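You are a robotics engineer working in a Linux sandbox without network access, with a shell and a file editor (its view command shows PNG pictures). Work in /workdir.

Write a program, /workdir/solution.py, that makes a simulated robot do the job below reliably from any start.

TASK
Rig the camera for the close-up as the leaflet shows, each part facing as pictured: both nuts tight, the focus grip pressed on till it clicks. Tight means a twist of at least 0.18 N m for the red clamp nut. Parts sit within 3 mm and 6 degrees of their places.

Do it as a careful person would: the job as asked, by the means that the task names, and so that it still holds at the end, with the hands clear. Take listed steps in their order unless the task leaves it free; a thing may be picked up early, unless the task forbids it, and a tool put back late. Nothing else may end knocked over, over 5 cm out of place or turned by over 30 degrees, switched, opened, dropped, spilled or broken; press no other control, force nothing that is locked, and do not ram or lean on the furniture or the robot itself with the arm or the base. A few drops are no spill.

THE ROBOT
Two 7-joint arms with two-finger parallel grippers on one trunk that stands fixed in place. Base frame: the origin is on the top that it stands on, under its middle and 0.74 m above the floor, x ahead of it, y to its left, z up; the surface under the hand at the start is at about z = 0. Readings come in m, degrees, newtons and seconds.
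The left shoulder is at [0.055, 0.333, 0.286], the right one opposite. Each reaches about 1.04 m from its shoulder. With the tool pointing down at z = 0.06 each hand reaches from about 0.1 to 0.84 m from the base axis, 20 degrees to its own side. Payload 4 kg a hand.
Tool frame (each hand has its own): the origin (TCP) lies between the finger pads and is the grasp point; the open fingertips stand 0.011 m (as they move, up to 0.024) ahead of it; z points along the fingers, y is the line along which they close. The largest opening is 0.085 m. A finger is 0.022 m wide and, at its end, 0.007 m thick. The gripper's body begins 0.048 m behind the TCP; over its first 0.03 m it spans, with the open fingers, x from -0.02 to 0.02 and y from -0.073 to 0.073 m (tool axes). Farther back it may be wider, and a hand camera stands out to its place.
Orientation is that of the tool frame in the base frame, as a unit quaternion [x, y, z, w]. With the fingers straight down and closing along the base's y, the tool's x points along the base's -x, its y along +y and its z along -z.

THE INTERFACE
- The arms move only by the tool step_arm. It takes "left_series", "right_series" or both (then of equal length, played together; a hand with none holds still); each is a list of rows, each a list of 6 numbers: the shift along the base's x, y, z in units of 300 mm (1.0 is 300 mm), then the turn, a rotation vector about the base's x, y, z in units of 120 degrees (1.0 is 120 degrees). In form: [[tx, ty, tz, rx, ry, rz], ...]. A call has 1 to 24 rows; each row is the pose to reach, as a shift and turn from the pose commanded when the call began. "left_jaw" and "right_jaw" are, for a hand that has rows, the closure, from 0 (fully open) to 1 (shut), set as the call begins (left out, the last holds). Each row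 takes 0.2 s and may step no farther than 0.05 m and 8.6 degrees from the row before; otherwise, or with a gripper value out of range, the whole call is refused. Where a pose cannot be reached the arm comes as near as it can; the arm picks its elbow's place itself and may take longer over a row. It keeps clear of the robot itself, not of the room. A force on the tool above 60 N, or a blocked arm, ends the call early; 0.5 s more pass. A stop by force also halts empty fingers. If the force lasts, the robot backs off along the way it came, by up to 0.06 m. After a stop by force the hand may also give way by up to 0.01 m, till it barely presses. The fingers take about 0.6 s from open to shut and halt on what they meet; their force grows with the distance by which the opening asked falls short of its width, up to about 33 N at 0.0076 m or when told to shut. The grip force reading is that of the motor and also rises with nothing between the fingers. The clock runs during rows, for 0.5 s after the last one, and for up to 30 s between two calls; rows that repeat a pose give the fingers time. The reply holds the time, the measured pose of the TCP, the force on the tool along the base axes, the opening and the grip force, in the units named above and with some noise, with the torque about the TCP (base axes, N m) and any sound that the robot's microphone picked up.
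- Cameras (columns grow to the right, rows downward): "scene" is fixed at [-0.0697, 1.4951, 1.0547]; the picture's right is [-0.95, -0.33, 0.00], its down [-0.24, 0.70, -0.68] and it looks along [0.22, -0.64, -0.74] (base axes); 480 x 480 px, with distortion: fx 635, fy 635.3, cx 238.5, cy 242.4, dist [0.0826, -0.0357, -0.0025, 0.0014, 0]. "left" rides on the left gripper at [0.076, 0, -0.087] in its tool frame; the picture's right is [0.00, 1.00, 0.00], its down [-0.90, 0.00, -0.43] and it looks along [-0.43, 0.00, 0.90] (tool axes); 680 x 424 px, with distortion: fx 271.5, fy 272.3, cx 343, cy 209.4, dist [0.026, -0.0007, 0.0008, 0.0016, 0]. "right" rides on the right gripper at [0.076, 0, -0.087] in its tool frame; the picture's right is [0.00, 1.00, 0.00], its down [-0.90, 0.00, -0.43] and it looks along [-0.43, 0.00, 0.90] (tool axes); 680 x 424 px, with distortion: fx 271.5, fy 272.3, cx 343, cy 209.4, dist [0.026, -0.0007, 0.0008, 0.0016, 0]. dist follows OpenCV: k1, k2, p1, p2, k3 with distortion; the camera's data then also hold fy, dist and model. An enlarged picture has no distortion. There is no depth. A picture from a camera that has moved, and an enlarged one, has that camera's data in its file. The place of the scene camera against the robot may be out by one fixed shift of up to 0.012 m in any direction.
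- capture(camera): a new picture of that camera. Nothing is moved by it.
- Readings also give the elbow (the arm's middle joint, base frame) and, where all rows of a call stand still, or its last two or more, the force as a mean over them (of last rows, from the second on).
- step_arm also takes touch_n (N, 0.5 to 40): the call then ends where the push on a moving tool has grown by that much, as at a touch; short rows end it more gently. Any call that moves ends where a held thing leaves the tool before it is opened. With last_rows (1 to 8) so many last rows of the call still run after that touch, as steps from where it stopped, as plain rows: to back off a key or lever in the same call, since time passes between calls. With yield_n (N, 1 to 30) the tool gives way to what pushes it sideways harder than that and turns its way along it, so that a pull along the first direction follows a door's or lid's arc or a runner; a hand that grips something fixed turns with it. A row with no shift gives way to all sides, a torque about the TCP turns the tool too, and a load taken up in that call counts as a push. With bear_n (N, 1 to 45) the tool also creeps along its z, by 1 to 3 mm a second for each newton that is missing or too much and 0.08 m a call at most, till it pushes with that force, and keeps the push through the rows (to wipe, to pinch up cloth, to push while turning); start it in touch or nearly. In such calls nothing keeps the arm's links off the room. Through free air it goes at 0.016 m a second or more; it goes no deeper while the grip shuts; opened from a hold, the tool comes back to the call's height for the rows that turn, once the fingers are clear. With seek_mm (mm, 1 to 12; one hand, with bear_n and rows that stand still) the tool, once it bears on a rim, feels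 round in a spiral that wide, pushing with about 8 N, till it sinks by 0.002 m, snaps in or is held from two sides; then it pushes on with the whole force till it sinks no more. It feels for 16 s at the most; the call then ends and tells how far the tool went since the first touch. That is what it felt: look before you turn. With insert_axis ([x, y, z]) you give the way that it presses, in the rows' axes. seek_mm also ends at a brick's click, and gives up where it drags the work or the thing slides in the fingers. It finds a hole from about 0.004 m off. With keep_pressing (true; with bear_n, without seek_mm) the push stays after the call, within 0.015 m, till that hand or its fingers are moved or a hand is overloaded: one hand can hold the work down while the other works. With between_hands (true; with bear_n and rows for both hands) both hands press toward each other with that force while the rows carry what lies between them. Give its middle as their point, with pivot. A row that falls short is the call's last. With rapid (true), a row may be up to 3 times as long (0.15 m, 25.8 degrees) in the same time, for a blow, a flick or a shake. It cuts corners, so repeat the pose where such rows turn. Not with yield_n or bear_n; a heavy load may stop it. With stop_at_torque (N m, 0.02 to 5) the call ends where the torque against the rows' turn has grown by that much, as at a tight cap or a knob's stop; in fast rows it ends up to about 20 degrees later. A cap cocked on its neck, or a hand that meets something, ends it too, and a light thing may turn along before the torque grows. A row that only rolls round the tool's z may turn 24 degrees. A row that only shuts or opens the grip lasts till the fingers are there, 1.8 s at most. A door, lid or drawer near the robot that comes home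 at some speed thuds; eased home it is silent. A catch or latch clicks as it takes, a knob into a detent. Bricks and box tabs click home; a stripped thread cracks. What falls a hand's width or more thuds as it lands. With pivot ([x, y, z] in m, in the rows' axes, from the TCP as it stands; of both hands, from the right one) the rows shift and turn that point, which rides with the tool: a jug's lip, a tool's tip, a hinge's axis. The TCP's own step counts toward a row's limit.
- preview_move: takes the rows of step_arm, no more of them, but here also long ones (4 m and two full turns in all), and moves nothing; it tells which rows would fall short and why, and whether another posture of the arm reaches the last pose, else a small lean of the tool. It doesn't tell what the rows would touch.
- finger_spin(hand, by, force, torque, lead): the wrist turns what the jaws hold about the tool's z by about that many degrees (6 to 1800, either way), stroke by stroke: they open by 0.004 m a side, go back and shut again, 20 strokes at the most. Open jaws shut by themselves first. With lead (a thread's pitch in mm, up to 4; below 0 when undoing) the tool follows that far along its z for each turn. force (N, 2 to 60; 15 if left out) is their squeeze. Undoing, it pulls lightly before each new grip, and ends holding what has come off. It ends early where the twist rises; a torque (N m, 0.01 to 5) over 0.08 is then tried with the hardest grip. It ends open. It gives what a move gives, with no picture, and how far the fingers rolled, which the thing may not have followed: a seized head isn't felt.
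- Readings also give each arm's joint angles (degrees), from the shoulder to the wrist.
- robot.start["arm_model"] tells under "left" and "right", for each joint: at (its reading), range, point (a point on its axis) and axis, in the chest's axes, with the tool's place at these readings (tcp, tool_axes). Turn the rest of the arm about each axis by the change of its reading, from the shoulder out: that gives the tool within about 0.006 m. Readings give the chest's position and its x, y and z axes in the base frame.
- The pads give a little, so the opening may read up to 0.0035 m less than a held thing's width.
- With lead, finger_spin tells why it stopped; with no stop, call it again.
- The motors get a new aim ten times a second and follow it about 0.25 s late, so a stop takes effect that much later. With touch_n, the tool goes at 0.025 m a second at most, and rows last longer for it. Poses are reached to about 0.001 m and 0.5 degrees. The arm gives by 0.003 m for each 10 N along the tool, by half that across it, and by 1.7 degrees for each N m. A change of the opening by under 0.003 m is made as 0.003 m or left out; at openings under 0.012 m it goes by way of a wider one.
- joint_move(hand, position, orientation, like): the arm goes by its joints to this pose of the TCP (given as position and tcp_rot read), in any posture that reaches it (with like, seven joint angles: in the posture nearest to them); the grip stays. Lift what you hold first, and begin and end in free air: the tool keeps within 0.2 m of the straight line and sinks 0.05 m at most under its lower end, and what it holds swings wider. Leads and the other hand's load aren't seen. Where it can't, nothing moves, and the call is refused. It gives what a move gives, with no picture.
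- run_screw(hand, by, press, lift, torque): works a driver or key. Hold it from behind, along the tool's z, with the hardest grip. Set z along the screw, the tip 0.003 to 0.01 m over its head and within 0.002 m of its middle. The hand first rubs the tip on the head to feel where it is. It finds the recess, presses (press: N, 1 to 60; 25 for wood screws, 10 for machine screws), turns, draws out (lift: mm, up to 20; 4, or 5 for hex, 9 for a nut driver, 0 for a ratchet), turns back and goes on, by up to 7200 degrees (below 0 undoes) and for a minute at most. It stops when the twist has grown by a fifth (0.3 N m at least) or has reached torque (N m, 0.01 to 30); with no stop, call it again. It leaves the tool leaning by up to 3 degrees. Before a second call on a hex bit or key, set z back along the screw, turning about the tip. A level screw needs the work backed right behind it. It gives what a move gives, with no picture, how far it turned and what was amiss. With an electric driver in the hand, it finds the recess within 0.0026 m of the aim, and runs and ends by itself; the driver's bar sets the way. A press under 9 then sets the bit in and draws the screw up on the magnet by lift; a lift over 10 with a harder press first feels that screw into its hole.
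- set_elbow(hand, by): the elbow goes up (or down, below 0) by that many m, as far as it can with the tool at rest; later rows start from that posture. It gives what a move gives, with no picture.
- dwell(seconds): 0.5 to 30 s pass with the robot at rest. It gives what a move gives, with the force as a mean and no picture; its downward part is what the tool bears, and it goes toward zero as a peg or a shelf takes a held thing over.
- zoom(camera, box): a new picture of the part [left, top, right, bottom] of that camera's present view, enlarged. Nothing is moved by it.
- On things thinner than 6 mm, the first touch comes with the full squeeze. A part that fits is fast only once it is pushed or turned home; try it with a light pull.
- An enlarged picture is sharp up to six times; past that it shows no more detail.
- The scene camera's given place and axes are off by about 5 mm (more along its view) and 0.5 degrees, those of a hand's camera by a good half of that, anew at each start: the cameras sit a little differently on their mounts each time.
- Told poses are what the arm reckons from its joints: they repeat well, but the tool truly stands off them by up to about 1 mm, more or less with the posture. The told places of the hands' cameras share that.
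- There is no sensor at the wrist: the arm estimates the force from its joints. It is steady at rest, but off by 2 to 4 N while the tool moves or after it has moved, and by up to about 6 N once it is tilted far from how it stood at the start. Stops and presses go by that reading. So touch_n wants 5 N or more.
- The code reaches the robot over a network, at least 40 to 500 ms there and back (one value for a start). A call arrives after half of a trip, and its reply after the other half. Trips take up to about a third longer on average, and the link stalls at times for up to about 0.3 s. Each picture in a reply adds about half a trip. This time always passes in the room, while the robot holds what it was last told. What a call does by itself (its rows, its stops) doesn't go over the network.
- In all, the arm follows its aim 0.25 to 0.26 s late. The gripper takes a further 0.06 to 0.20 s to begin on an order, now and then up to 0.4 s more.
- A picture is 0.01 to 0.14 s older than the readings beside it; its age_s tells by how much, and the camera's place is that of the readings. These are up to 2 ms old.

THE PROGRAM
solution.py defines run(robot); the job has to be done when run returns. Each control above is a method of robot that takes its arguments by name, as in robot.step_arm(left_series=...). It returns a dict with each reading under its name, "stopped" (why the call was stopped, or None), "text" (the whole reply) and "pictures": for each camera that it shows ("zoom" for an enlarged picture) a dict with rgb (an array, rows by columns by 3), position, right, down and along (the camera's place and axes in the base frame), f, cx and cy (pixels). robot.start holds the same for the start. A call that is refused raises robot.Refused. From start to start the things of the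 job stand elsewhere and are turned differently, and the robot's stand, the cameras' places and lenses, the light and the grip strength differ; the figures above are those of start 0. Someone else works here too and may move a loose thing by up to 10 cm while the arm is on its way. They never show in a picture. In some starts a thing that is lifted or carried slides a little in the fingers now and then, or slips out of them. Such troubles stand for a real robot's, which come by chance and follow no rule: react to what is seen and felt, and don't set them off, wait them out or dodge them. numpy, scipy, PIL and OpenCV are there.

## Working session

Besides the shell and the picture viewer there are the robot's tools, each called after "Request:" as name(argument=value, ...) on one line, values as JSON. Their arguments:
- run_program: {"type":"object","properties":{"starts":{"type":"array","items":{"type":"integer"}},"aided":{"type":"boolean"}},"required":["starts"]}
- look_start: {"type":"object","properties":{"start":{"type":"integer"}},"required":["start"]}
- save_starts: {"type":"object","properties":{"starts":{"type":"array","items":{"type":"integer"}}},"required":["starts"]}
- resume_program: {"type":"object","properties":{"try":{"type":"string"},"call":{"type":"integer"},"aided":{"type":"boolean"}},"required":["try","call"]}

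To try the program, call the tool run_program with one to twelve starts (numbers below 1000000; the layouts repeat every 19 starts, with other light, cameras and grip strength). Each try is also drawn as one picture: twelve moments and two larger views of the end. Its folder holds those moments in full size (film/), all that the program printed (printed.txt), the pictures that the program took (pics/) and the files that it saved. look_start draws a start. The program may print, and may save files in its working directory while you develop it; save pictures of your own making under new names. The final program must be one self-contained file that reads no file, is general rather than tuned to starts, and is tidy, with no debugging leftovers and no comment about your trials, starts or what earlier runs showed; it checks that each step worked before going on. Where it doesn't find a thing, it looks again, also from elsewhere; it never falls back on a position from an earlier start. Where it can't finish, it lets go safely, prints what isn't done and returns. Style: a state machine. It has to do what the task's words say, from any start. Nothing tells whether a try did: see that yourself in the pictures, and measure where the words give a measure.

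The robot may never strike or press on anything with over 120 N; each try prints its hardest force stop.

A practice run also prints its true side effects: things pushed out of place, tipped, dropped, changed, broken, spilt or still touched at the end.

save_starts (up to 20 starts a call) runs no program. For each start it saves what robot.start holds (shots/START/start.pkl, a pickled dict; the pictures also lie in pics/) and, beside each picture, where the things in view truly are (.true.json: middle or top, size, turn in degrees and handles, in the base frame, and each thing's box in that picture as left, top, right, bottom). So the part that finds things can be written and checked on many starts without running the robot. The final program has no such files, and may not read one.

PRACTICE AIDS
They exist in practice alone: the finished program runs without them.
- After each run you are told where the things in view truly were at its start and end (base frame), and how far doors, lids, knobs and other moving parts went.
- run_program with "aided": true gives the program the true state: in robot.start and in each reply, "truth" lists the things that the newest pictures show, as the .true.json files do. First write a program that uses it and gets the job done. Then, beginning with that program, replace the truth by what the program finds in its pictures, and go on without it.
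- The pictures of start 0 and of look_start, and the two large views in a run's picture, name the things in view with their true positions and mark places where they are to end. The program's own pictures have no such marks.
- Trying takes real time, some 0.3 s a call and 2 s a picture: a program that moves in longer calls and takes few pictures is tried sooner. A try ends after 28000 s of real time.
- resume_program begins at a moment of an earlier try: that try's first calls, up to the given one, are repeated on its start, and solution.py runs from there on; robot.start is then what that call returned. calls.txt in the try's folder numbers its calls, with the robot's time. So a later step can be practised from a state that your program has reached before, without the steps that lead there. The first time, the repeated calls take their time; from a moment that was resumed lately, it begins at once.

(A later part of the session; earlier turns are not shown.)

```bash
cd /workdir; cat w/src/30*.py
```

```text
# ---------------------------------------------------------------- pictures and fitting

HUES = {RED: (2, 14, 0.4), YELLOW: (55, 22, 0.2), TEAL: (182, 16, 0.25), PURPLE: (286, 18, 0.25),
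        GREEN: (128, 28, 0.25), ORANGE: (25, 14, 0.4), BLUE: (220, 14, 0.35), SLATE: (214, 16, 0.13)}
TABLE_POINTS = np.stack(np.meshgrid(np.arange(0, 0.52, 0.012), np.arange(-0.6, 1.1, 0.012), [0]), -1).reshape(-1, 3)


def slack(x, y, z, *degrees):
    """How freely a fit may shift (mm) and turn a thing."""
    return np.r_[np.array([x, y, z]) * MM, np.radians(degrees)]


ON_TABLE = slack(30, 30, 0.2, 0.06, 0.06, 29)
ASKEW = slack(6, 6, 10, 8, 8, 8)


def ramp(values, zero, one):
    return np.clip((values - zero) / (one - zero), 0, 1)


def likeness(colours, tint):
    """How well colours (rows by columns by 3, relative to the table's grey) suit a tint, from 0 to 1."""
    hue, saturation, value = np.moveaxis(cv2.cvtColor(colours.astype(np.float32), cv2.COLOR_RGB2HSV), -1, 0)
    saturation = saturation * value / (value + 0.1)
    if tint in HUES:
        middle, spread, least = HUES[tint]
        return ramp(np.abs(wrap(hue - middle)), spread * 1.4, spread * 0.7) * ramp(saturation, least * 0.6, least * 1.2)
    if tint == SCREEN:
        return ramp(value, 0.5, 0.8)
    zero, one = {DARK: (0.95, 0.6), HOLE: (0.9, 0.5), METAL: (0.7, 1.3), WHITE: (0.9, 1.3), CHROME: (0, 1.2)}[tint]
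    return ramp(value, zero, one) * ramp(saturation, 0.32, 0.18)


def sample(image, pixels):
    return cv2.remap(image, pixels.astype(np.float32), None, cv2.INTER_LINEAR, borderMode=cv2.BORDER_CONSTANT)


def structure(image, blur):
    """The colour structure tensor (xx, xy, yy) of an image, relative to its local brightness."""
    image = cv2.GaussianBlur(image.astype(np.float32), (0, 0), blur)
    level = cv2.blur(cv2.blur(image.mean(2), (15, 15)), (15, 15))[..., None] + 25
    gx, gy = (cv2.Sobel(image, cv2.CV_32F, dx, 1 - dx) * ((blur + 0.6) / 8) / level for dx in (1, 0))
    third = np.full((1, 3), 1 / 3, np.float32)
    return np.dstack([cv2.transform(product, third) for product in (gx * gx, gx * gy, gy * gy)])


def edge_strength(tensor, nx, ny):
    """How strong an edge with this normal is, less what points the other way."""
    xx, xy, yy = np.moveaxis(tensor, -1, 0)
    across = xx * (nx * nx) + xy * (2 * nx * ny) + yy * (ny * ny)
    return np.sqrt(np.maximum(across, 0)) - 1.5 * np.sqrt(np.maximum(xx + yy - across, 0))


class View:
    """An undistorted picture with the poses of its camera (x right, y down, z along the view) and of the tool."""

    def __init__(self, rgb, frame, f, cx, cy, blockers=(), tool=None):
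        self.rgb, self.frame, self.f, self.centre, self.tool = rgb, frame, f, np.array([cx, cy]), tool
        self.size = np.array(rgb.shape[1::-1])
        self.blockers = list(blockers)
        self.tensors = {}

    @property
    def eye(self):
        return self.frame[:3, 3]

    @cached_property
    def grey(self):
        """The table's colour in this picture."""
        points = TABLE_POINTS[self.sees(TABLE_POINTS)]
        colours = sample(self.rgb, self.project(points)[None])[0] if len(points) else np.zeros((0, 3))
        colours = colours[(np.ptp(colours, axis=1) < 0.3 * colours.max(1)) & (colours.min(1) > 70)]
        return np.median(colours, 0).astype(np.float32) if len(colours) > 8 else np.full(3, 150, np.float32)

    @cached_property
    def open_area(self):
        """A coarse mask (one cell for 4 x 4 pixels) of what no blocker hides."""
        pixels = np.stack(np.meshgrid(*(np.arange(1.5, n, 4) for n in self.size)), -1)
        rays, free = self.rays(pixels.reshape(-1, 2)), np.ones(pixels.shape[:2], bool)
        for shape, frame in self.blockers:
            free &= np.isinf(shape.cast(apply(inverse(frame), self.eye), rays @ frame[:3, :3])[0]).reshape(free.shape)
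        return cv2.erode(np.float32(free), np.ones((3, 3)), borderValue=0)

    def project(self, points):
        local = (points - self.eye) @ self.frame[:3, :3]
        return local[..., :2] / np.maximum(local[..., 2:], 1e-6) * self.f + self.centre

    def rays(self, pixels):
        local = (np.asarray(pixels, float) - self.centre) / self.f
        return unit(np.concatenate([local, np.ones_like(local[..., :1])], -1) @ self.frame[:3, :3].T)

    def inside(self, pixels, margin=2):
        return ((pixels > margin) & (pixels < self.size - 1 - margin)).all(-1)

    def sees(self, points, others=()):
        """Which points are in the picture and not behind a blocker or one of the (shape, pose) pairs."""
        seen = self.inside(self.project(points))
        seen[seen] = ~hidden(self.eye, points[seen], self.blockers + list(others))
        return seen

    def tensor(self, blur):
        if blur not in self.tensors:
            self.tensors[blur] = structure(self.rgb, blur)
        return self.tensors[blur]


def hidden(eye, points, solids):
    """Which points lie behind one of the (shape, pose) pairs as seen from the eye."""
    result = np.zeros(len(points), bool)
    if not len(points):
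        return result
    rays, distance = unit(points - eye), np.linalg.norm(points - eye, axis=1)
    for shape, frame in solids:
        toward = apply(frame, shape.middle) - eye
        if toward @ toward - (rays @ toward).max() ** 2 < shape.radius ** 2:
            result |= shape.cast(apply(inverse(frame), eye), rays @ frame[:3, :3])[0] < distance - 0.6 * MM
    return result


@dataclass
class Edges:
    """Model edge points in one view and the picture's edges near each; offsets are in metres."""
    view: View
    points: np.ndarray
    normals: np.ndarray
    offsets: np.ndarray
    weights: np.ndarray
    pixel: float
    spacing: float

    @property
    def matched(self):
        tolerance = max(1.2 * self.pixel, 0.45 * MM)
        return np.minimum((self.weights * (np.abs(self.offsets) < tolerance)).max(1) * 2, 1)


def find_edges(view, shape, frame, reach, others=()):
    if not view.inside(view.project(apply(frame, np.vstack([shape.corners, shape.middle]))), -60).any():
        return None
    pixel = np.linalg.norm(apply(frame, shape.middle) - view.eye) / view.f
    spacing = max(2.5 * pixel, shape.radius / 70)
    points, along = shape.outline(apply(inverse(frame), view.eye), spacing)
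    points, along = apply(frame, points), along @ frame[:3, :3].T
    seen = view.sees(points, others)
    points, along = points[seen], along[seen]
    if not len(points):
        return None
    normals = unit(np.cross(along, points - view.eye))
    pixels = view.project(points)
    tangent = unit(view.project(points + along * MM) - pixels)
    across = tangent[:, ::-1] * [1, -1]
    per_metre = ((view.project(points + normals * MM) - pixels) * across).sum(1) / MM
    blur = 1.6 if reach > 14 * pixel else 0.8
    half = int(min(max(reach / pixel, 4), 90) / blur) + 1
    steps = np.arange(-half, half + 1) * blur
    line = pixels[:, None] + across[:, None] * steps[None, :, None]
    strength = np.mean([edge_strength(sample(view.tensor(blur), line + tangent[:, None] * k * blur),
                                      across[:, :1], across[:, 1:]) for k in (-2, 0, 2)], axis=0)
    before, at, after = strength[:, :-2], strength[:, 1:-1], strength[:, 2:]
    peak = (at > before) & (at >= after) & (at > 0.006)
    fine = (before - after) / (2 * np.minimum(before - 2 * at + after, -1e-9))
    weights = np.where(peak, at ** 2 / (at ** 2 + 0.03 ** 2) + np.minimum(at, 0.3), 0)
    offsets = (steps[1:-1] + np.where(peak, fine, 0) * blur) / per_metre[:, None]
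    best = np.argsort(-weights, axis=1)[:, :6]
    return Edges(view, points, normals, *(np.take_along_axis(v, best, 1) for v in (offsets, weights)), pixel, spacing)


def solve_edges(found, slopes, prior_slopes, prior_gaps, reach):
    """The parameter step that lays the model edges on the picture's, matching ever more strictly."""
    slopes = np.vstack(slopes)
    offsets, weights = (np.vstack([getattr(e, key) for e in found]) for key in ('offsets', 'weights'))
    floor = np.concatenate([np.full(len(e.points), max(0.8 * e.pixel, 0.22 * MM)) for e in found])
    step = np.zeros(slopes.shape[1])
    for spread in np.geomspace(reach / 2, max(reach / 8, 0.2 * MM), 8):
        sigma = np.maximum(spread, floor)
        gaps = offsets - (slopes @ step)[:, None]
        match = weights * np.exp(-0.5 * (gaps / sigma[:, None]) ** 2)
        match /= match.sum(1, keepdims=True) + 0.15
        trust = 1 / (6 * floor) ** 2
        normal = (slopes.T * (match.sum(1) * trust)) @ slopes + prior_slopes.T @ prior_slopes
        step = np.linalg.solve(normal, slopes.T @ ((match * offsets).sum(1) * trust) + prior_slopes.T @ prior_gaps)
    return step


def shrinking(reach):
    """Ever smaller search distances, ending near a millimetre."""
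    return np.geomspace(reach, min(reach, 1.2 * MM), 2 + int(math.log2(max(reach / (2 * MM), 1))))


def slopes_about(edges, origin):
    return np.c_[edges.normals, np.cross(edges.points - origin, edges.normals)]


def edges_of(pieces, frame, views, reach, others):
    """The edges of a rigid set of (shape, pose within the frame) pieces, which may hide each other."""
    placed = [(shape, frame @ offset) for shape, offset in pieces]
    found = (find_edges(view, *piece, reach, placed[:i] + placed[i + 1:] + list(others))
             for view in views for i, piece in enumerate(placed))
    return [edges for edges in found if edges]


def fit(pieces, start, views, reach, freedom=ON_TABLE, others=(), axes=np.eye(3)):
    """The pose that suits the pictures' edges; the freedom tells how far it may stray along and about the axes."""
    frame, prior = start, np.kron(np.eye(2), axes.T) / freedom[:, None]
    for distance in shrinking(reach):
        found = edges_of(pieces, frame, views, distance, others)
        if found:
            slopes = [slopes_about(e, frame[:3, 3]) for e in found]
            frame = nudged(frame, solve_edges(found, slopes, prior, prior @ difference(frame, start), distance))
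    return frame


def calibrate(pieces, frame, views, correction, reach, others=()):
    """Fits a thing on the table and the camera's seat on the hand together, and corrects the views."""
    start = frame
    prior = np.diag(1 / np.r_[ON_TABLE, [2.5 * MM] * 3, [math.radians(0.35)] * 3])
    for distance in [reach, *shrinking(reach), 1.2 * MM]:
        found = edges_of(pieces, frame, views, distance, others)
        if not found:
            break
        slopes = [np.c_[slopes_about(e, frame[:3, 3]),
                        -slopes_about(e, e.view.eye) @ np.kron(np.eye(2), e.view.frame[:3, :3])] for e in found]
        gaps = np.r_[difference(frame, start), difference(correction, np.eye(4))]
        step = solve_edges(found, slopes, prior, prior @ gaps, distance)
        frame, change = nudged(frame, step[:6]), nudged(np.eye(4), step[6:])
        correction = correction @ change
        for view in views:
            view.frame = view.frame @ change
    return frame, correction


def alone(shape):
    return [(shape, np.eye(4))]


@dataclass
class Verdict:
    """How well pictures bear out a pose: the shares of edges and colours found, and how much was in view.

    The evidence grows with each edge found and shrinks with each one missed, which tells look-alike poses apart.
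    """
    edges: float = 0.0
    colours: float = 0.0
    extent: float = 0.0
    evidence: float = 0.0

    @property
    def score(self):
        return self.edges * (0.3 + 0.7 * self.colours) * self.extent / (self.extent + 0.1)


def judge(shape, frame, views, others=()):
    edges, colours, weights, extent, evidence = [], {}, [], 0.0, 0.0
    skin = apply(frame, shape.probe)
    for view in views:
        found = find_edges(view, shape, frame, MM, others)
        if found is None:
            continue
        rays = unit(skin - view.eye)
        depth, face = shape.cast(apply(inverse(frame), view.eye), rays @ frame[:3, :3])
        front = np.abs(depth - np.linalg.norm(skin - view.eye, axis=1)) < MM
        seen = front & view.sees(skin, others)
        if not seen.any():
            continue
        share = seen.sum() / front.sum()
        extent += share
        edges.append(found.matched.mean())
        evidence += (found.matched - 0.35).sum() * found.spacing
        weights.append(share ** 2 / max(found.pixel, MM))
        observed, tints = sample(view.rgb, view.project(skin[seen])[None]) / view.grey, shape.tints[face[seen]]
        for tint in set(tints):
            colours.setdefault(tint, []).append(likeness(observed[:, tints == tint], tint)[0])
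    if not edges:
        return Verdict()
    colours = [np.concatenate(values) for values in colours.values()]
    colour = np.average([c.mean() for c in colours], weights=[len(c) ** 0.5 for c in colours])
    return Verdict(np.average(edges, weights=weights), colour, extent, evidence * (0.3 + 0.7 * colour))


class Sweep:
    """Pictures laid over each other on level planes, where a thing's upper edges coincide at their height."""
    CELL, LAYER, BINS = 2.5 * MM, 4 * MM, 8

    def __init__(self, views, low, high, border=0.09):
        self.views, self.pad = views, int(border / self.CELL) + 2
        self.origin = np.asarray(low[:2]) - self.pad * self.CELL
        count = ((np.asarray(high[:2]) - low[:2]) / self.CELL).astype(int) + 2 * self.pad
        self.grid = np.stack(np.meshgrid(*(np.arange(n) for n in count)), -1) * self.CELL + self.origin
        self.maps = {}

    def flattened(self, layer):
        """Each view's colours on the plane, with a weight for how well it sees each cell."""
        x, y = self.origin
        for view in self.views:
            plane = np.array([[self.CELL, 0, x], [0, self.CELL, y], [0, 0, layer * self.LAYER]])
            plane[:, 2] -= view.eye
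            lens = np.array([[view.f, 0, view.centre[0]], [0, view.f, view.centre[1]], [0, 0, 1]])
            onto = lens @ view.frame[:3, :3].T @ plane
            flags, size = cv2.INTER_LINEAR | cv2.WARP_INVERSE_MAP, self.grid.shape[1::-1]
            coarse = np.array([[0.25, 0, -0.375], [0, 0.25, -0.375], [0, 0, 1]])
            weight = cv2.warpPerspective(view.open_area, coarse @ onto, size, flags=flags)
            offset = np.float32(self.grid - view.eye[:2])
            weight *= (offset @ view.frame[:2, 2] + plane[2, 2] * view.frame[2, 2] > 0)
            weight /= (1 + (offset ** 2).sum(-1) / plane[2, 2] ** 2) ** 1.5
            if weight.any():
                yield cv2.warpPerspective(view.rgb, onto, size, flags=flags, borderMode=cv2.BORDER_REPLICATE), weight, view

    def prepare(self, layer, tints):
        tints = [tint for tint in tints if (layer, tint) not in self.maps]
        channels = [] if (layer, -1) in self.maps else list(range(-self.BINS, 0))
        if not tints + channels:
            return
        sums = {key: np.zeros(self.grid.shape[:2], np.float32) for key in tints + channels}
        total = np.full(self.grid.shape[:2], 0.1, np.float32)
        for image, weight, view in self.flattened(layer):
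            total += weight
            for tint in tints:
                sums[tint] += likeness(image / view.grey, tint) * weight
            tensor = structure(image, 0.6) if channels else None
            for channel in channels:
                angle = channel * math.pi / self.BINS
                strength = np.maximum(edge_strength(tensor, math.cos(angle), math.sin(angle)), 0)
                sums[channel] += strength / (strength + 0.04) * weight
        for key, values in sums.items():
            levels = np.uint8(values / total * 255 + 0.5)
            self.maps[layer, key] = cv2.dilate(levels, np.ones((3, 3))) if key < 0 else levels

    def tally(self, points, channels):
        """For each place of the origin, the mean of the maps under the points."""
        rows, columns = np.array(self.grid.shape[:2]) - 2 * self.pad
        total = np.zeros((rows, columns), np.uint32)
        cells = np.clip(np.round(points[:, :2] / self.CELL).astype(int) + self.pad, 0, 2 * self.pad)
        for (i, j), z, channel in zip(cells, points[:, 2], channels):
            total += self.maps[round(z / self.LAYER), channel][j:j + rows, i:i + columns]
        return np.float32(total) / (255 * len(points))

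    def search(self, shape, resting, period, count):
        """The likeliest poses of a shape in a resting pose whose look repeats every `period` degrees."""
        above = apply(inverse(resting), UP * 6)
        rim, along = shape.outline(above, shape.radius / 12)
        rim, along = apply(resting, rim), along @ resting[:3, :3].T
        rim, along = rim[np.abs(along[:, 2]) < 0.7], along[np.abs(along[:, 2]) < 0.7]
        rays = unit(shape.probe - above)
        depth, face = shape.cast(above, rays)
        top = np.flatnonzero(np.abs(depth - np.linalg.norm(shape.probe - above, axis=1)) < MM)
        top = top[::len(top) // 40 + 1]
        patches, tints = apply(resting, shape.probe[top]), shape.tints[face[top]]
        for layer in {round(z / self.LAYER) for z in np.r_[rim[:, 2], patches[:, 2]]}:
            self.prepare(layer, set(tints[np.round(patches[:, 2] / self.LAYER) == layer]))
        yaws = np.arange(0, period, min(15, math.degrees(2.2 * self.CELL / shape.radius)))
        best, best_yaw = 0, 0
        for yaw in yaws:
            spin = pose(yaw=yaw)
            bins = np.round((np.arctan2(along[:, 1], along[:, 0]) + math.radians(yaw + 90)) / math.pi * self.BINS)
            scores = (self.tally(apply(spin, rim), bins.astype(int) % self.BINS - self.BINS)
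                      * (0.15 + self.tally(apply(spin, patches), tints)))
            best, best_yaw = np.maximum(best, scores), np.where(scores > best, yaw, best_yaw)
        peaks = np.argwhere(best == cv2.dilate(best, np.ones((9, 9))))
        peaks = peaks[np.argsort(-best[tuple(peaks.T)])[:count]]
        return [(float(best[j, i]), pose(*self.grid[j + self.pad, i + self.pad], 0, best_yaw[j, i]) @ resting)
                for j, i in peaks]
```

```bash
cd /workdir; cat w/src/40*.py w/src/50*.py
```

```text
# ---------------------------------------------------------------- what stands on the table

@dataclass(eq=False)
class Thing:
    """A recognised thing; `local` is its pose in its host's frame, or in the base frame if it has no host."""
    kind: str
    local: np.ndarray
    host: 'Thing' = None

    @property
    def shape(self):
        return SHAPES[self.kind]

    @property
    def frame(self):
        return self.host.frame @ self.local if self.host else self.local

    @property
    def centre(self):
        return apply(self.frame, self.shape.middle)

    def put(self, frame, host=None):
        self.host, self.local = host, inverse(host.frame) @ frame if host else frame


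def nearest_gap(points, solids, limit):
    """The least distance of the points from the (shape, pose) pairs, up to a limit."""
    low, high = points.min(0), points.max(0)
    for shape, frame in solids:
        corners = apply(frame, shape.corners)
        if (corners.min(0) - limit < high).all() and (corners.max(0) + limit > low).all():
            local = (points - frame[:3, 3]) @ frame[:3, :3]
            local = local[((local > shape.low - max(limit, 0)) & (local < shape.high + max(limit, 0))).all(1)]
            if len(local):
                limit = min(limit, shape.distance(local).min())
    return limit


def table_slack(kind):
    """The lens may lie in its cradle, and a rod in its rack or beside it."""
    return ON_TABLE + slack(0, 0, {'lens': 3, 'rod': 1}.get(kind, 0), 0, 0, 0)


def likeliest(matches):
    """Of the (verdict, pose) pairs that score about best, the one with the most evidence; earlier ones win ties."""
    top = max((verdict.score for verdict, _ in matches), default=0.0)
    best = Verdict(evidence=-math.inf), None
    for verdict, frame in matches:
        if verdict.score >= 0.8 * top and verdict.evidence > best[0].evidence + 0.02 * abs(verdict.evidence):
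            best = verdict, frame
    return best


class Bench:
    """The recognised things, the fixed obstacles and a map of where the table is bare."""

    def __init__(self, shoulders):
        self.things = []
        self.robot = [(SHAPES['trunk'], np.eye(4))] + [(SHAPES['column'], pose(*at[:2])) for at in shoulders]
        self.stands = []
        self.cells, self.bare = np.zeros((0, 3)), np.zeros(0, bool)
        self.clutter = None
        self.rejected = []
        self.fallen = set()

    def all_of(self, kind):
        return [thing for thing in self.things if thing.kind == kind]

    @property
    def sled(self):
        return self.all_of('sled')[0]

    def family(self, thing):
        """The thing and all that is mounted on it."""
        return [thing] + [member for child in self.things if child.host is thing for member in self.family(child)]

    def top_of(self, thing, *without):
        return max(apply(member.frame, member.shape.corners)[:, 2].max()
                   for member in self.family(thing) if member not in without)

    def pieces(self, thing):
        return [(member.shape, inverse(thing.frame) @ member.frame) for member in self.family(thing)]

    def solids(self, *without):
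        return [(thing.shape, thing.frame) for thing in self.things if thing not in without] + self.robot + self.stands

    def missing(self, kind):
        return max(sum(step[0] == kind for step in LEAFLET), 1) - len(self.all_of(kind))

    def is_possible(self, kind, frame, others):
        """Whether a thing at this pose would lie outside all others, and is no look-alike seen through before."""
        shape = SHAPES[kind]
        core = apply(frame, (shape.probe[::4] + shape.middle) / 2)
        inside = sum(other.distance(apply(inverse(at), core)) < 0 for other, at in others)
        doubts = sum(name == kind and apart(frame, at)[0] < 0.015 for name, at in self.rejected)
        return np.mean(inside > 0) <= 0.12 and doubts < 2

    def restings(self, kind):
        """How a kind may be lying: as it was laid ready, or on any of its faces once one has fallen."""
        traits, poses = KINDS[kind], []
        if kind in self.fallen:
            poses = [lying(kind, spin) for spin in traits.falls]
            poses += [lying(kind, STANDING)] if kind == 'rod' else []
        return [pose(z=traits.rest * MM)] + poses

    def matches(self, kind, frame, views, reach, others):
        """Fits a kind near a pose: a rod also slid along, others turned end for end, one that has fallen also askew."""
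        shape, starts = SHAPES[kind], [frame]
        if kind == 'rod':
            starts += [frame @ pose(x * MM) for x in (-9, 9, -18, 18, -27, 27, -36, 36)]
        elif KINDS[kind].holds and (KINDS[kind].period == 360 or tilt_of(frame) > 30):
            starts.append(swivelled(frame, apply(frame, shape.middle), UP, 180))
        frames = [fit(alone(shape), start, views, reach, table_slack(kind), others) for start in starts]
        found = [(judge(shape, at, views, others), at) for at in frames]
        if kind in self.fallen:
            level, at = likeliest(found)
            at = fit(alone(shape), at, views, reach, ASKEW, others)
            askew = judge(shape, at, views, others)
            found += [(askew, at)] if askew.edges > level.edges + 0.08 else []
        return found

    def locate(self, kind, sweep, known=None):
        """The verdict on the likeliest pose of a kind in a sweep, and that pose; `known` is the thing to find again."""
        others, restings = self.solids(known), self.restings(kind)
        found = self.matches(kind, known.frame, sweep.views, 8 * MM, others) if known else []
        for resting in restings:
            period = KINDS[kind].period if tilt_of(resting) < 30 or tilt_of(resting) > 175 else 360
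            guesses = [at for _, at in sweep.search(SHAPES[kind], resting, period or 1, 14)
                       if self.is_possible(kind, at, others)]
            for guess in guesses[:2 if known or len(restings) > 1 else 4]:
                found += [match for match in self.matches(kind, guess, sweep.views, 5 * MM, others)
                          if self.is_possible(kind, match[1], others)]
        return likeliest(found)

    def recognise(self, kind, sweep, strictness=1.0):
        """Adds as many things of a kind as are missing and can be made out in the sweep."""
        while self.missing(kind) > 0:
            verdict, frame = self.locate(kind, sweep)
            if verdict.score < KINDS[kind].proof * strictness:
                return
            self.things.append(Thing(kind, frame))

    def refresh(self, views, place):
        """Forgets the loose things near a place that are no longer there, and looks there for all that is missing."""
        for thing in [thing for thing in self.things if not thing.host and thing is not self.sled]:
            if np.linalg.norm(thing.centre[:2] - place[:2]) < 0.13:
                others = self.solids(thing)
                frame = fit(alone(thing.shape), thing.frame, views, 4 * MM, table_slack(thing.kind), others)
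                verdict = judge(thing.shape, frame, views, others)
                if verdict.extent > 1 and verdict.score < 0.6 * KINDS[thing.kind].proof:
                    self.things.remove(thing)
        sweep = Sweep(views, place - 0.17, place + 0.17, 0.16)
        for kind in KINDS:
            self.recognise(kind, sweep)

    def recognise_all(self, views, strictness=1.0):
        """Looks for everything that is missing in the kit's part of the table, large things first."""
        y = self.sled.frame[1, 3]
        sweep = Sweep(views, (-0.04, y - 0.46), (0.7, y + 0.42), 0.16)
        for kind in KINDS:
            if self.missing(kind) > 0 and kind in CARDS and self.all_of('card rack'):
                middle = self.all_of('card rack')[0].frame[:2, 3]
                self.recognise(kind, Sweep(views, middle - 0.08, middle + 0.08), strictness)
            if self.missing(kind) > 0:
                self.recognise(kind, sweep, strictness)
            if kind == 'rod rack' and not self.stands:
                self.place_leaflets(views)
        return sweep

    def place_leaflets(self, views):
        """The leaflet leans behind the racks; the place to its right belongs to another job's leaflet."""
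        guesses = [pose(*(rack.frame[:2, 3] + offset)) for kind, offset in
                   (('card rack', (0.035, 0.26)), ('rod rack', (0.045, 0))) for rack in self.all_of(kind)]
        guesses.append(pose(*(self.sled.frame[:2, 3] + (0.15, 0))))
        freedom = ON_TABLE * [1, 1, 1, 1, 1, 0.05]
        frames = [fit(alone(SHAPES['leaflet']), guess, views, 0.012, freedom, self.solids()) for guess in guesses]
        frame = max(frames, key=lambda at: judge(SHAPES['leaflet'], at, views, self.solids()).edges)
        self.stands = [(SHAPES['leaflet stand'], frame @ pose(y=y)) for y in (0, -0.68)]

    def map_table(self, sweep):
        """Marks where the table is bare but for the parts, and where something low stands that is no part of the kit."""
        shares = []
        for layer in (0, 3):
            plain_sum, total = 0, 0
            for image, weight, view in sweep.flattened(layer):
                colours = cv2.blur(image / view.grey, (3, 3))
                value, spread = colours.max(2), np.ptp(colours, axis=2)
                plain_sum += weight * ((spread < 0.11 * value) & (value > 0.55) & (value < 1.42))
                total += weight
            shares.append((plain_sum / (total + 1e-6), total))
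        step = (slice(sweep.pad, -sweep.pad, 3),) * 2
        self.cells = np.dstack([sweep.grid[step], np.full(sweep.grid[step].shape[:2], 0.01)]).reshape(-1, 3)
        self.bare = ((shares[0][0] > 0.5) & (shares[0][1] > 0.3))[step].ravel()
        foreign = ((shares[1][0] < 0.12) & (shares[1][1] > 0.6))[step].ravel()
        for shape, frame in self.solids():
            foreign &= shape.distance(apply(inverse(frame), self.cells)) > 0.016
        for thing in self.things:
            if KINDS[thing.kind].holds:
                self.bare |= thing.shape.distance(apply(inverse(thing.frame), self.cells)) < 0.02
        self.clutter = cKDTree(np.vstack([self.cells[foreign], -UP]))

    def free_spots(self, part):
        """The roomiest places on bare table near the sled, and a search tree of the places that are taken."""
        taken = ~self.bare | (np.abs(self.cells[:, 1] - self.sled.centre[1]) > 0.39)
        for shape, frame in self.solids(part):
            taken |= shape.distance(apply(inverse(frame), self.cells)) < 0.004
        tree = cKDTree(self.cells[taken, :2])
        room = tree.query(self.cells[:, :2])[0] * (self.cells[:, 0] > 0.05) * (self.cells[:, 0] < 0.5)
        spots = []
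        while room.max() > 0.025 and len(spots) < 16:
            spots.append(self.cells[room.argmax(), :2])
            room[np.linalg.norm(self.cells[:, :2] - spots[-1], axis=1) < 0.06] = 0
        return spots, tree


# ---------------------------------------------------------------- the arms

UPPER_ARM, FOREARM, WRIST = 0.4208, 0.3143, 0.3095
FULL_OPENING = 0.0853
STRAIGHT_DOWN = np.diag([-1.0, 1.0, -1.0, 1.0])
TOUCHED = 'it touched something'


class Setback(Exception):
    """A step did not work out; the state machine decides what to try next."""


def fingertip(width):
    """How far the fingertips stand ahead of the TCP at an opening."""
    return math.sqrt(0.0571 ** 2 - (width / 2 - 0.005) ** 2) - 0.032


@lru_cache(maxsize=None)
def gripper_shape(millimetres, extra=0.0):
    """Fingers, links and palm at an opening; extra (mm) widens them for hiding parts of a picture."""
    inner, tip = millimetres / 2, fingertip(millimetres * MM) / MM
    solids = [box(both(20 + extra), both(40), (-100, -47), DARK)]
    for side in (-1, 1):
        def slab(half, corners):
            return (*(np.array([(x, side * y, z) for y, z in corners]) for x in both(half + extra)), DARK)
        near, far, end = inner - extra / 2, inner + 7.3 + extra, tip + 2 * extra
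        solids += [slab(11, [(near, end), (far, end), (far, tip - 38), (near, tip - 38)]),
                   slab(9, [(inner + 7, tip - 9), (far + 2, tip - 9), (far + 3, tip - 38), (inner + 7, tip - 38)]),
                   slab(19.5, [(inner + 1, end - 38), (inner + 13, end - 34), (inner + 32 + extra, end - 46),
                               (72 + extra, -90), (8, -100)])]
    return Shape(solids)


WRIST_SKIN = Shape([drum(2, (0, 0), 40, (-310, -90), DARK), box((-53, -30), both(20), (-128, -78), DARK),
                    box((38, 96), both(20), (-112, -68), DARK), box((35, 92), both(47), (-180, -130), DARK)]).skin(0.02)


@lru_cache(maxsize=None)
def hand_skin(millimetres, spacing):
    """Surface points of the whole hand: the pads first, then the rest."""
    points = gripper_shape(millimetres).skin(spacing)
    pads = points[:, 2] > fingertip(millimetres * MM) - 0.034
    rest = points[~pads]
    rest = rest[np.unique(np.round(rest / 0.009), axis=0, return_index=True)[1]]
    return points[pads], np.vstack([rest, WRIST_SKIN])


def tool_pose(position, yaw, lean=(0.0, 0.0)):
    """The tool pointing down at a yaw, then leaning about its own x and y (degrees)."""
    return pose(*position, yaw) @ STRAIGHT_DOWN @ turn([lean[0], lean[1], 0], 1)


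def yaw_and_lean(tool):
    """The inverse of tool_pose for the orientation."""
    up = -tool[2, :3]
    axis = np.cross(up, UP)
    lean = unit(axis) * math.degrees(math.atan2(np.linalg.norm(axis), up[2]))
    return yaw_of(tool @ turn(-lean, 1) @ STRAIGHT_DOWN), lean[:2]


class Arm:
    """One arm with its gripper and hand camera."""

    def __init__(self, link, side):
        self.link, self.side, self.sign = link, side, 1 if side == 'left' else -1
        self.shoulder = np.array(link.reply['chest position']) if 'chest position' in link.reply else UP * 0.2856
        base = link.robot.start['arm_model'][side]['point']
        self.shoulder = self.shoulder + [base[0][0], base[0][1], base[1][2]]
        self.lens = link.robot.start['pictures'][side]
        self.told_mount = inverse(self.tool) @ frame_of(self.lens)
        self.correction = np.eye(4)
        self.calibrated = False
        self.aim, self.samples = self.tool, 1

    def reading(self, name):
        return self.link.reply[f'{self.side}_{name}']

    @property
    def tool(self):
        frame = shift(self.reading('position'))
        frame[:3, :3] = Rotation.from_quat(self.reading('tcp_rot')).as_matrix()
        return frame

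    @property
    def width(self):
        return self.reading('grip_width')

    @property
    def mount(self):
        return self.told_mount @ self.correction

    def posture(self, tool):
        """Joint angles and elbow with the elbow up, or None where the pose is out of reach."""
        wrist = tool[:3, 3] - WRIST * tool[:3, 2] - self.shoulder
        cosine = (wrist @ wrist - UPPER_ARM ** 2 - FOREARM ** 2) / (2 * UPPER_ARM * FOREARM)
        if not -0.8 < cosine < 0.975:
            return None
        bend, bearing = math.acos(cosine), math.atan2(wrist[1], wrist[0])
        lift = (math.atan2(math.hypot(*wrist[:2]), wrist[2])
                - math.atan2(FOREARM * math.sin(bend), UPPER_ARM + FOREARM * cosine))
        out, aside = (np.array([math.cos(a), math.sin(a), 0]) for a in (bearing, bearing + math.pi / 2))
        forearm = out * math.sin(lift + bend) + UP * math.cos(lift + bend)
        under = out * math.cos(lift + bend) - UP * math.sin(lift + bend)
        hand = np.array([under, aside, forearm]) @ tool[:3, :3]
        joints = np.degrees([-self.sign * bearing, lift, 0, bend, self.sign * math.atan2(hand[1, 2], hand[0, 2]),
                             math.acos(np.clip(hand[2, 2], -1, 1)), self.sign * math.atan2(-hand[2, 1], hand[2, 0])])
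        if not 12 < joints[5] < 113 or abs(joints[0]) > 150 or abs(joints[4]) > 100:
            return None
        return joints, self.shoulder + UPPER_ARM * (out * math.sin(lift) + UP * math.cos(lift))

    def links(self, tool):
        """Points along the upper arm, forearm and hand, or None where the pose is out of reach."""
        posture = self.posture(tool)
        if posture is None:
            return None
        joints = [self.shoulder, posture[1], tool[:3, 3] - WRIST * tool[:3, 2], tool[:3, 3]]
        return np.vstack([np.linspace(a, b, 6) for a, b in zip(joints, joints[1:])])

    def polar(self, tool):
        """Radius and bearing from the shoulder, height, yaw and the two leans."""
        offset, (yaw, lean) = tool[:2, 3] - self.shoulder[:2], yaw_and_lean(tool)
        return np.r_[np.hypot(*offset), math.degrees(math.atan2(offset[1], offset[0])), tool[2, 3], yaw, lean]

    def at_polar(self, radius, bearing, height, yaw, *lean):
        place = apply(pose(*self.shoulder[:2], 0, bearing), (radius, 0, height))
        return tool_pose(place, yaw, lean or (0, 0))

    def swing(self, start, goal, bulge=0.0, pace=1.0):
        """Poses on an arc round the shoulder; the hand rolls the way that keeps its last joint within range."""
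        first, last = self.polar(start), self.polar(goal)
        postures = [self.posture(at) for at in (start, goal)]
        rolls = [posture[0][6] if posture else self.sign * wrap(at[1] + 180 - at[3])
                 for posture, at in zip(postures, (first, last))]
        rolls[0] += 360 * round((self.reading('joint angles')[6] - rolls[0]) / 360)
        yaw = first[3] + last[1] - first[1] - self.sign * (rolls[1] - rolls[0])
        last[3] = yaw + wrap(last[3] - yaw)
        step = last - first
        length = np.linalg.norm([abs(step[0]) + 3.2 * abs(bulge), step[2],
                                 math.radians(step[1]) * (max(first[0], last[0]) + max(bulge, 0))])
        count = int(max(length / 0.044, np.linalg.norm(step[3:]) / 7.5) / pace) + 1
        return [self.at_polar(*(first + step * t + [bulge * math.sin(math.pi * t), 0, 0, 0, 0, 0]))
                for t in np.arange(1, count + 1) / count]

    def play(self, poses, width=None, **options):
        """Runs through the poses, one a row; gives why it stopped early, or None."""
        if width is not None:
            options[f'{self.side}_jaw'] = float(np.clip(1 - width / FULL_OPENING, 0, 1))
        for first in range(0, len(poses), 20):
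            way = [self.aim] + poses[first:first + 20]
            steps = [difference(self.aim, goal) for goal in way[1:]]
            rows = [np.r_[step[:3] / 0.3, np.degrees(step[3:]) / 120].tolist() for step in steps]
            reply = self.link.call('step_arm', **{f'{self.side}_series': rows}, **options)
            distance, angle = apart(self.tool, way[-1])
            if "row's line" in (reply['stopped'] or ''):
                passed = [self.aim] + [at for ends in zip(way, way[1:]) for at in between(*ends, 0.5 * MM)]
                self.aim = min(passed, key=lambda at: np.linalg.norm(at[:3, 3] - self.reading('position')))
                return TOUCHED
            if reply['stopped'] or 'out of reach' in reply['text']:
                self.forget_aim()
                if reply['stopped'] or distance > 6 * MM or angle > 4:
                    return reply['stopped'] or 'its pose is out of reach'
            elif np.linalg.norm(self.reading('wrist_force')) > 12:
                self.aim = way[-1]
            elif distance > 4 * MM or angle > 2:
                self.forget_aim()
            else:
                self.samples += 1
                self.aim = nudged(way[-1], difference(way[-1], self.tool) * max(1 / self.samples, 0.15))
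        return None

    def forget_aim(self):
        """Rows count from the commanded pose; after a stop the measured pose is all that is known of it."""
        self.aim, self.samples = self.tool, 1

    def set_width(self, width):
        return self.play([self.aim], width)

    def raise_elbow(self):
        posture = self.posture(self.tool)
        sag = posture[1][2] - self.reading('elbow')[2] if posture else 0.0
        if sag > 0.07:
            self.link.call('set_elbow', hand=self.side, by=float(sag))

    def is_twisted(self):
        """Whether the shoulder has drifted far out of the posture that plans are made for."""
        posture, joints = self.posture(self.tool), self.reading('joint angles')
        return abs(joints[2]) > 80 or bool(posture) and abs(joints[0] - posture[0][0]) > 70

    def untwist(self):
        posture = self.posture(self.tool)
        if posture:
            self.link.call('joint_move', hand=self.side, position=list(self.reading('position')),
                           orientation=list(self.reading('tcp_rot')), like=posture[0].tolist())
            self.forget_aim()

    def look(self, points=None, margin=0.0):
        """A picture enlarged on the given points, or of the whole view."""
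        size = np.array(self.lens['rgb'].shape[1::-1])
        low, high = np.zeros(2), size
        if points is not None:
            wide = View(self.lens['rgb'], self.tool @ self.mount, self.lens['f'], self.lens['cx'], self.lens['cy'])
            pixels = np.clip(wide.project(points), 0, size)
            pad = margin * wide.f / np.linalg.norm(points.mean(0) - wide.eye) + 4
            low, high = np.maximum(pixels.min(0) - pad, 0), np.minimum(pixels.max(0) + pad, size)
            half = size / 2 * np.clip(((high - low) / size).max(), 0.2, 1)
            middle = np.clip((low + high) / 2, half, size - half)
            low, high = middle - half, middle + half
        picture = self.link.call('zoom', camera=self.side, box=[int(round(v)) for v in (*low, *high)])['pictures']['zoom']
        tool = frame_of(picture) @ inverse(self.told_mount)
        return View(picture['rgb'], tool @ self.mount, picture['f'], picture['cx'], picture['cy'],
                    [(gripper_shape(round(self.width / MM), 1.5), tool)], tool)


def between(start, goal, pace):
    """Evenly spaced poses on the straight way to the goal."""
    step = difference(start, goal)
    count = max(1, math.ceil(max(np.linalg.norm(step[:3]) / pace, math.degrees(np.linalg.norm(step[3:])) / 7)))
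    return [nudged(start, step * (i + 1) / count) for i in range(count)]


def frame_of(picture):
    frame = shift(picture['position'])
    frame[:3, :3] = Rotation.from_matrix(np.c_[picture['right'], picture['down'], picture['along']]).as_matrix()
    return frame


class Link:
    """The robot, its latest reply and the sounds that it has heard."""

    def __init__(self, robot):
        self.robot, self.reply, self.heard = robot, robot.start, ''

    def call(self, name, **arguments):
        try:
            reply = getattr(self.robot, name)(**arguments)
        except self.robot.Refused as refusal:
            raise Setback(f'{name} was refused: {refusal}') from None
        self.reply = {**self.reply, **reply}
        self.heard += reply['text'].partition('heard:')[2].partition('\n')[0]
        return reply
```

```bash
cd /workdir; cat w/src/60*.py
```

```text
# ---------------------------------------------------------------- planning

PITCHES = (0, 12, -12, 24, -24, 36, -36, 48, -48, 60)
CARRY_HEIGHT, BACK_OFF = 0.085, 0.08
STAGING = 3.0
# Openings to try: the margin on each side of the part (mm), the room that the hand needs (mm), and the cost.
PICK_MARGINS = ((9, 1.6, 0.0), (6, 1.6, 0.25), (4, 1.6, 0.5), (2.5, 1.0, 3.0))
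RELEASE_MARGINS = ((4, 1.0, 0.0), (2.5, 1.0, 0.25))


@dataclass(frozen=True, eq=False)
class Grasp:
    """The tool's pose in a part's frame, and the part's width between the pads."""
    tool: np.ndarray
    width: float
    cost: float
    for_fitting: bool


@dataclass
class Access:
    """How the open hand gets to a grasp or away from it: its opening and the direction that leads away."""
    opening: float
    way: np.ndarray
    straight: float
    cost: float


@dataclass
class Move:
    """One pick and place; the seat is in the host's frame, or on the table if there is no host."""
    arm: Arm
    part: Thing
    grasp: Grasp
    entry: Access
    host: Thing
    seat: np.ndarray
    exit: Access
    cost: float

    @property
    def goal(self):
        return self.host.frame @ self.seat if self.host else self.seat


@lru_cache(maxsize=None)
def upright_grasps(kind):
    """Grasps of a part that stands upright; a leaning hand keeps its fingertips at the hold's height."""
    traits, grasps = KINDS[kind], []
    for hold, yaw, pitch in product(traits.holds, range(0, 360, 180 if traits.period else 30), PITCHES):
        tip = fingertip(hold.width * MM)
        tool = tool_pose((0, 0, 0), hold.across + yaw, (0, pitch))
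        lowest = apply(tool, [(x, 0, tip) for x in both(0.011)])[:, 2].min()
        contact = apply(tool, (-pitch / 48 * 6 * MM, 0, tip - 7 * MM))
        tool[:3, 3] = np.array([*hold.spot, hold.height]) * MM - (*contact[:2], lowest)
        grasps.append(Grasp(tool, hold.width * MM, hold.cost, abs(pitch) <= traits.pitch))
    return grasps


@lru_cache(maxsize=None)
def rolling_grasps(kind):
    """Grasps from all round a part, with fingertips that stay off the table on whichever face it lies."""
    traits, shape, grasps = KINDS[kind], SHAPES[kind], []
    for hold, yaw, pitch in product(traits.rolls, range(0, 360, 180 if traits.period else 30), range(-165, 181, 15)):
        tip, hand = fingertip(hold.width * MM), gripper_shape(round(hold.width) + 3)
        tool = tool_pose(np.array([*hold.spot, hold.height]) * MM, hold.across + yaw, (0, pitch)) @ pose(z=7 * MM - tip)
        while hand.distance(apply(inverse(tool), coarse_skin(shape))).min() < 0:
            tool = tool @ pose(z=-2 * MM)
        corners, way = apply(tool, [(x, 0, tip) for x in both(0.011)]), tool[:3, 2]
        tool[:3, 3] += (way < -0.1) * np.maximum(shape.low + 1.6 * MM - corners.min(0), 0)
        tool[:3, 3] -= (way > 0.1) * np.maximum(corners.max(0) - shape.high + 1.6 * MM, 0)
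        grasps.append(Grasp(tool, hold.width * MM, 0.5, kind in CARDS and abs(pitch) <= 45))
    return grasps


@lru_cache(maxsize=None)
def coarse_skin(shape):
    return shape.skin(0.012)


def lean_cost(tool):
    """What it costs to lean the hand so; infinite where it cannot lean that far."""
    lean = 180 - tilt_of(tool)
    return (lean / 26) ** 2 if lean < 62 and abs(tool[2, 1]) < 0.45 else math.inf


class Planner:
    """Finds grasps, viewpoints and ways that the arms can take without touching anything."""

    def __init__(self, bench, arms):
        self.bench, self.arms = bench, arms
        self.rests = {arm: arm.tool for arm in arms}
        self.failed = []

    def grasps(self, kind):
        return upright_grasps(kind) + (rolling_grasps(kind) if kind in self.bench.fallen else [])

    def reaches(self, arm, tool):
        """Whether the arm can take the pose, clear of the resting arm and of what is tall."""
        links = arm.links(tool)
        if links is None:
            return False
        other = next(other for other in self.arms if other is not arm)
        resting = other.links(self.rests[other])
        if resting is not None and np.linalg.norm(links[:, None] - resting, axis=2).min() < 0.16:
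            return False
        return nearest_gap(links[6:-5], self.bench.robot[:1] + self.bench.stands, 0.07) >= 0.07

    def gap(self, tool, width, solids, limit, spacing=3.5 * MM):
        """The hand's room among the solids, up to a limit; the robot's own body counts as wider."""
        pads, rest = (apply(tool, points) for points in hand_skin(round(width / MM), spacing))
        if pads[:, 2].min() < 0.8 * MM or rest[:, 2].min() < 6 * MM:
            return -1.0
        return min(nearest_gap(pads, solids, limit), nearest_gap(rest, solids, limit + 3 * MM) - 2 * MM,
                   nearest_gap(rest, self.bench.robot, limit + 11 * MM) - 10 * MM)

    def access(self, arm, shape, frame, grasp, solids, margins, straight):
        """The best way to take a part at this pose, or to leave it there; it moves straight up for a stretch."""
        tool, load = frame @ grasp.tool, (shape, inverse(grasp.tool))

        def clear(poses, width, obstacles, need=MM):
            return all(self.reaches(arm, at) and self.gap(at, width, obstacles, need) >= need for at in poses)

        top = raised(tool, straight)
        if lean_cost(tool) == math.inf or not clear((tool, raised(tool, straight / 2), top), grasp.width, solids):
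            return None
        ways = [way for way in (-tool[:3, 2], UP)[:2 if lean_cost(tool) > 0.02 else 1]
                if all(self.is_free(arm, raised(top, distance, way), grasp.width, solids, MM, load)
                       for distance in (0.02, 0.045, BACK_OFF))]
        roll = max(abs(arm.posture(tool)[0][6]) - 150, 0) / 20
        for margin, need, cost in margins:
            opening = min(max(grasp.width + 2 * margin * MM, 0.0125), FULL_OPENING)
            for way in ways:
                poses = [raised(tool, distance, way) for distance in (0, 0.01, 0.025, 0.05, BACK_OFF)]
                if clear(poses, opening, solids + [(shape, frame)], need * MM):
                    tightness = 2 - self.gap(tool, opening, solids, 2 * need * MM) / (need * MM)
                    pads = apply(tool, hand_skin(round(opening / MM), 0.01)[0])
                    cluttered = self.bench.clutter.query(pads)[0].min() < 7 * MM
                    return Access(opening, way, straight, cost + lean_cost(tool) / 2 + 0.8 * tightness + 2 * cluttered + roll)
        return None

    def entry(self, arm, part, frame, grasp):
        if any(tried is grasp and by is arm and apart(at, frame)[0] < 0.01 for by, tried, at in self.failed):
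            return None
        straight = KINDS[part.kind].guide * MM + 5 * MM if part.host else 0.022 if part.kind in CARDS else 0.012
        return self.access(arm, part.shape, frame, grasp, self.bench.solids(part), PICK_MARGINS, straight)

    def fittings(self, part, host, seat, keep=None):
        """The ways to put a part on its seat, cheapest first, each as a move without an entry."""
        traits, solids, moves = KINDS[part.kind], self.bench.solids(part), []
        for arm in self.arms:
            for grasp in self.grasps(part.kind):
                if not grasp.for_fitting or keep and (arm, grasp) != keep:
                    continue
                for yaw in range(0, 360, traits.period or 30):
                    goal = raised(host.frame @ seat @ pose(yaw=yaw), traits.drop * MM)
                    access = self.access(arm, part.shape, goal, grasp, solids, RELEASE_MARGINS, (traits.guide + 15) * MM)
                    if access:
                        flipped = part.kind in CARDS and apart(part.frame, goal)[1] > 120
                        cost = grasp.cost + access.cost + 1.5 * flipped + 0.8 * (arm.side == 'right')
                        cost += abs(arm.posture(goal @ grasp.tool)[0][6]) / 90 * (part.kind == 'nut')
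                        moves.append(Move(arm, part, grasp, None, host, seat @ pose(yaw=yaw), access, cost))
        return sorted(moves, key=lambda move: move.cost)

    def cheapest(self, fittings, frame, limit=math.inf):
        """The cheapest of the fittings that can start with the part at this pose."""
        best, entries = None, {}
        for move in fittings:
            if move.cost >= limit:
                break
            if (move.arm, move.grasp) not in entries:
                entries[move.arm, move.grasp] = self.entry(move.arm, move.part, frame, move.grasp)
            entry = entries[move.arm, move.grasp]
            if entry and move.cost + entry.cost < limit:
                limit = move.cost + entry.cost
                best = replace(move, entry=entry, cost=limit)
        return best

    def staging(self, part, spin, cost_from, limit=math.inf):
        """A move that lays the part on bare table, turned by `spin`; cost_from(pose, limit) prices going on from there."""
        shape, resting, solids = part.shape, lying(part.kind, spin), self.bench.solids(part)
        picks = []
        for arm, grasp in product(self.arms, self.grasps(part.kind)):
            entry = lean_cost(resting @ grasp.tool) < math.inf and self.entry(arm, part, part.frame, grasp)
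            if entry:
                picks.append((STAGING + grasp.cost / 2 + entry.cost + 0.4 * (arm.side == 'right'), arm, grasp, entry))
        picks = sorted(picks, key=lambda pick: pick[0] + lean_cost(resting @ pick[2].tool) / 2)[:6]
        floor = min((pick[0] + lean_cost(resting @ pick[2].tool) / 2 for pick in picks), default=math.inf)
        best, (spots, taken) = None, self.bench.free_spots(part)
        for spot, yaw in product(spots, range(0, 360, 45)):
            seat = pose(*spot, 0, yaw) @ resting
            if floor < limit and taken.query(apply(seat, coarse_skin(shape))[:, :2])[0].min() > 0.016:
                later = cost_from(seat, limit - floor)
                for cost, arm, grasp, entry in picks:
                    access = cost + later < limit and self.access(arm, shape, seat, grasp, solids, PICK_MARGINS, 0.012)
                    if access and cost + later + access.cost < limit:
                        best = Move(arm, part, grasp, entry, None, seat, access, cost + later + access.cost)
                        limit = best.cost - 0.3
        return best

    def plan(self, part, host, seat):
        """The next move that brings the part toward its seat, or None."""
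        def cost_from(frame, limit):
            move = self.cheapest(fittings, frame, limit)
            return move.cost if move else math.inf

        def cost_of_rolling(frame, _):
            rolls = [grasp for grasp in rolling_grasps(part.kind) if lean_cost(grasp.tool) < math.inf]
            entries = (self.entry(arm, part, frame, grasp) for arm, grasp in product(self.arms, rolls))
            return min((entry.cost for entry in entries if entry), default=math.inf)

        kind, fittings = part.kind, self.fittings(part, host, seat)
        direct = self.cheapest(fittings, part.frame)
        fallen = kind in self.bench.fallen and tilt_of(part.frame) > 30
        if not fittings or kind in CARDS and (direct or not fallen) or direct and direct.cost < fittings[0].cost + STAGING:
            return direct
        move = self.staging(part, ON_FRONT if kind in CARDS else STANDING, cost_from, direct.cost if direct else math.inf)
        if move or direct or not fallen:
            return move or direct
        moves = [(move.cost + 4 * (spin not in SIDES), move) for spin in KINDS[kind].falls
                 for move in [self.staging(part, spin, cost_of_rolling)] if move]
        return min(moves, key=lambda pair: pair[0])[1] if moves else None

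    def clearing(self, part, host, seat):
        """A move that takes a loose neighbour out of the way to the part or to its seat, or None."""
        places = np.array([part.centre, (host.frame @ seat)[:3, 3]])

        def nearness(point):
            return np.linalg.norm(places - point, axis=1).min()

        def cost_from(frame, _):
            return 0.0 if nearness(frame[:3, 3]) > 0.17 else math.inf

        loose = [thing for thing in self.bench.things
                 if thing is not part and not thing.host and KINDS[thing.kind].holds and thing.kind not in CARDS]
        for other in sorted(loose, key=lambda thing: nearness(thing.centre))[:4]:
            self.bench.things.remove(other)
            helps = self.plan(part, host, seat)
            self.bench.things.append(other)
            move = helps and self.staging(other, STANDING, cost_from)
            if move:
                return move
        return None

    def is_free(self, arm, tool, width, solids, room, load=None):
        """Whether the hand, with its (shape, pose in the tool's frame) load, has this much room."""
        if not self.reaches(arm, tool) or self.gap(tool, width, solids, room, 0.01) < room:
            return False
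        return not load or nearest_gap(apply(tool @ load[1], coarse_skin(load[0])), solids, room) >= room

    def route(self, arm, goal, width, solids, load=None):
        """Poses that lead up, round the shoulder and down to the goal, or None."""
        def free(poses, room):
            return all(self.is_free(arm, at, width, solids, room, load) for at in poses)

        def tops(end, height, shifts):
            """The poses that can be reached in a straight line from an end, higher and farther in or out."""
            hanging = end[2, 3] - apply(end @ load[1], load[0].corners)[:, 2].min() if load else 0.025
            radius, bearing, z, yaw, *lean = arm.polar(end)
            options = (arm.at_polar(radius + out, bearing, max(z, height + hanging), yaw, *(lean if abs(out) < 0.1 else ()))
                       for out in shifts)
            return [top for top in options if free(between(end, top, 0.025), MM)]

        start = arm.aim
        if apart(start, goal)[0] < 0.06 and apart(start, goal)[1] < 30 and free(between(start, goal, 0.01), 2 * MM):
            return between(start, goal, 0.03)
        for shifts in ((0,), (0, -0.06, 0.06, -0.15, 0.15)):
            for height in CARRY_HEIGHT + np.array([0, 0.03, 0.06, 0.09, 0.13, 0.17, 0.22]):
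                for ends in product(tops(start, height, shifts), tops(goal, height, shifts)):
                    for bulge in (0, 0.07, -0.07, 0.14, -0.14):
                        fine = arm.swing(*ends, bulge, 0.5)
                        if all(arm.posture(at) for at in fine) and free(fine[1:-2], 0.012) and free(fine[:1] + fine[-2:], 3 * MM):
                            poses = between(start, ends[0], 0.04) + arm.swing(*ends, bulge) + between(ends[1], goal, 0.04)
                            return [at for at, last in zip(poses, [start] + poses) if not np.allclose(at, last)] or [goal]
        return None

    def vantage(self, arm, target, distance, yaw, solids, load=None):
        """A free pose from which the camera sees the target, as near as can be to the wish."""
        wishes = [(farther / 0.04 + abs(aside) / 25 + math.hypot(*tilt) / 14, farther, aside, tilt)
                  for farther in (0, 0.04, 0.09) for aside in range(-40, 41, 20)
                  for tilt in ((0, 0), (0, 15), (0, -15), (18, 0), (-18, 0), (0, 30), (0, -30), (33, 0), (-33, 0))]
        for _, farther, aside, tilt in sorted(wishes, key=lambda wish: wish[0]):
            tool = tool_pose(target, yaw + aside, tilt) @ pose(z=-distance - farther)
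            if self.is_free(arm, tool, FULL_OPENING, solids, 0.014, load):
                return tool
        return None
```

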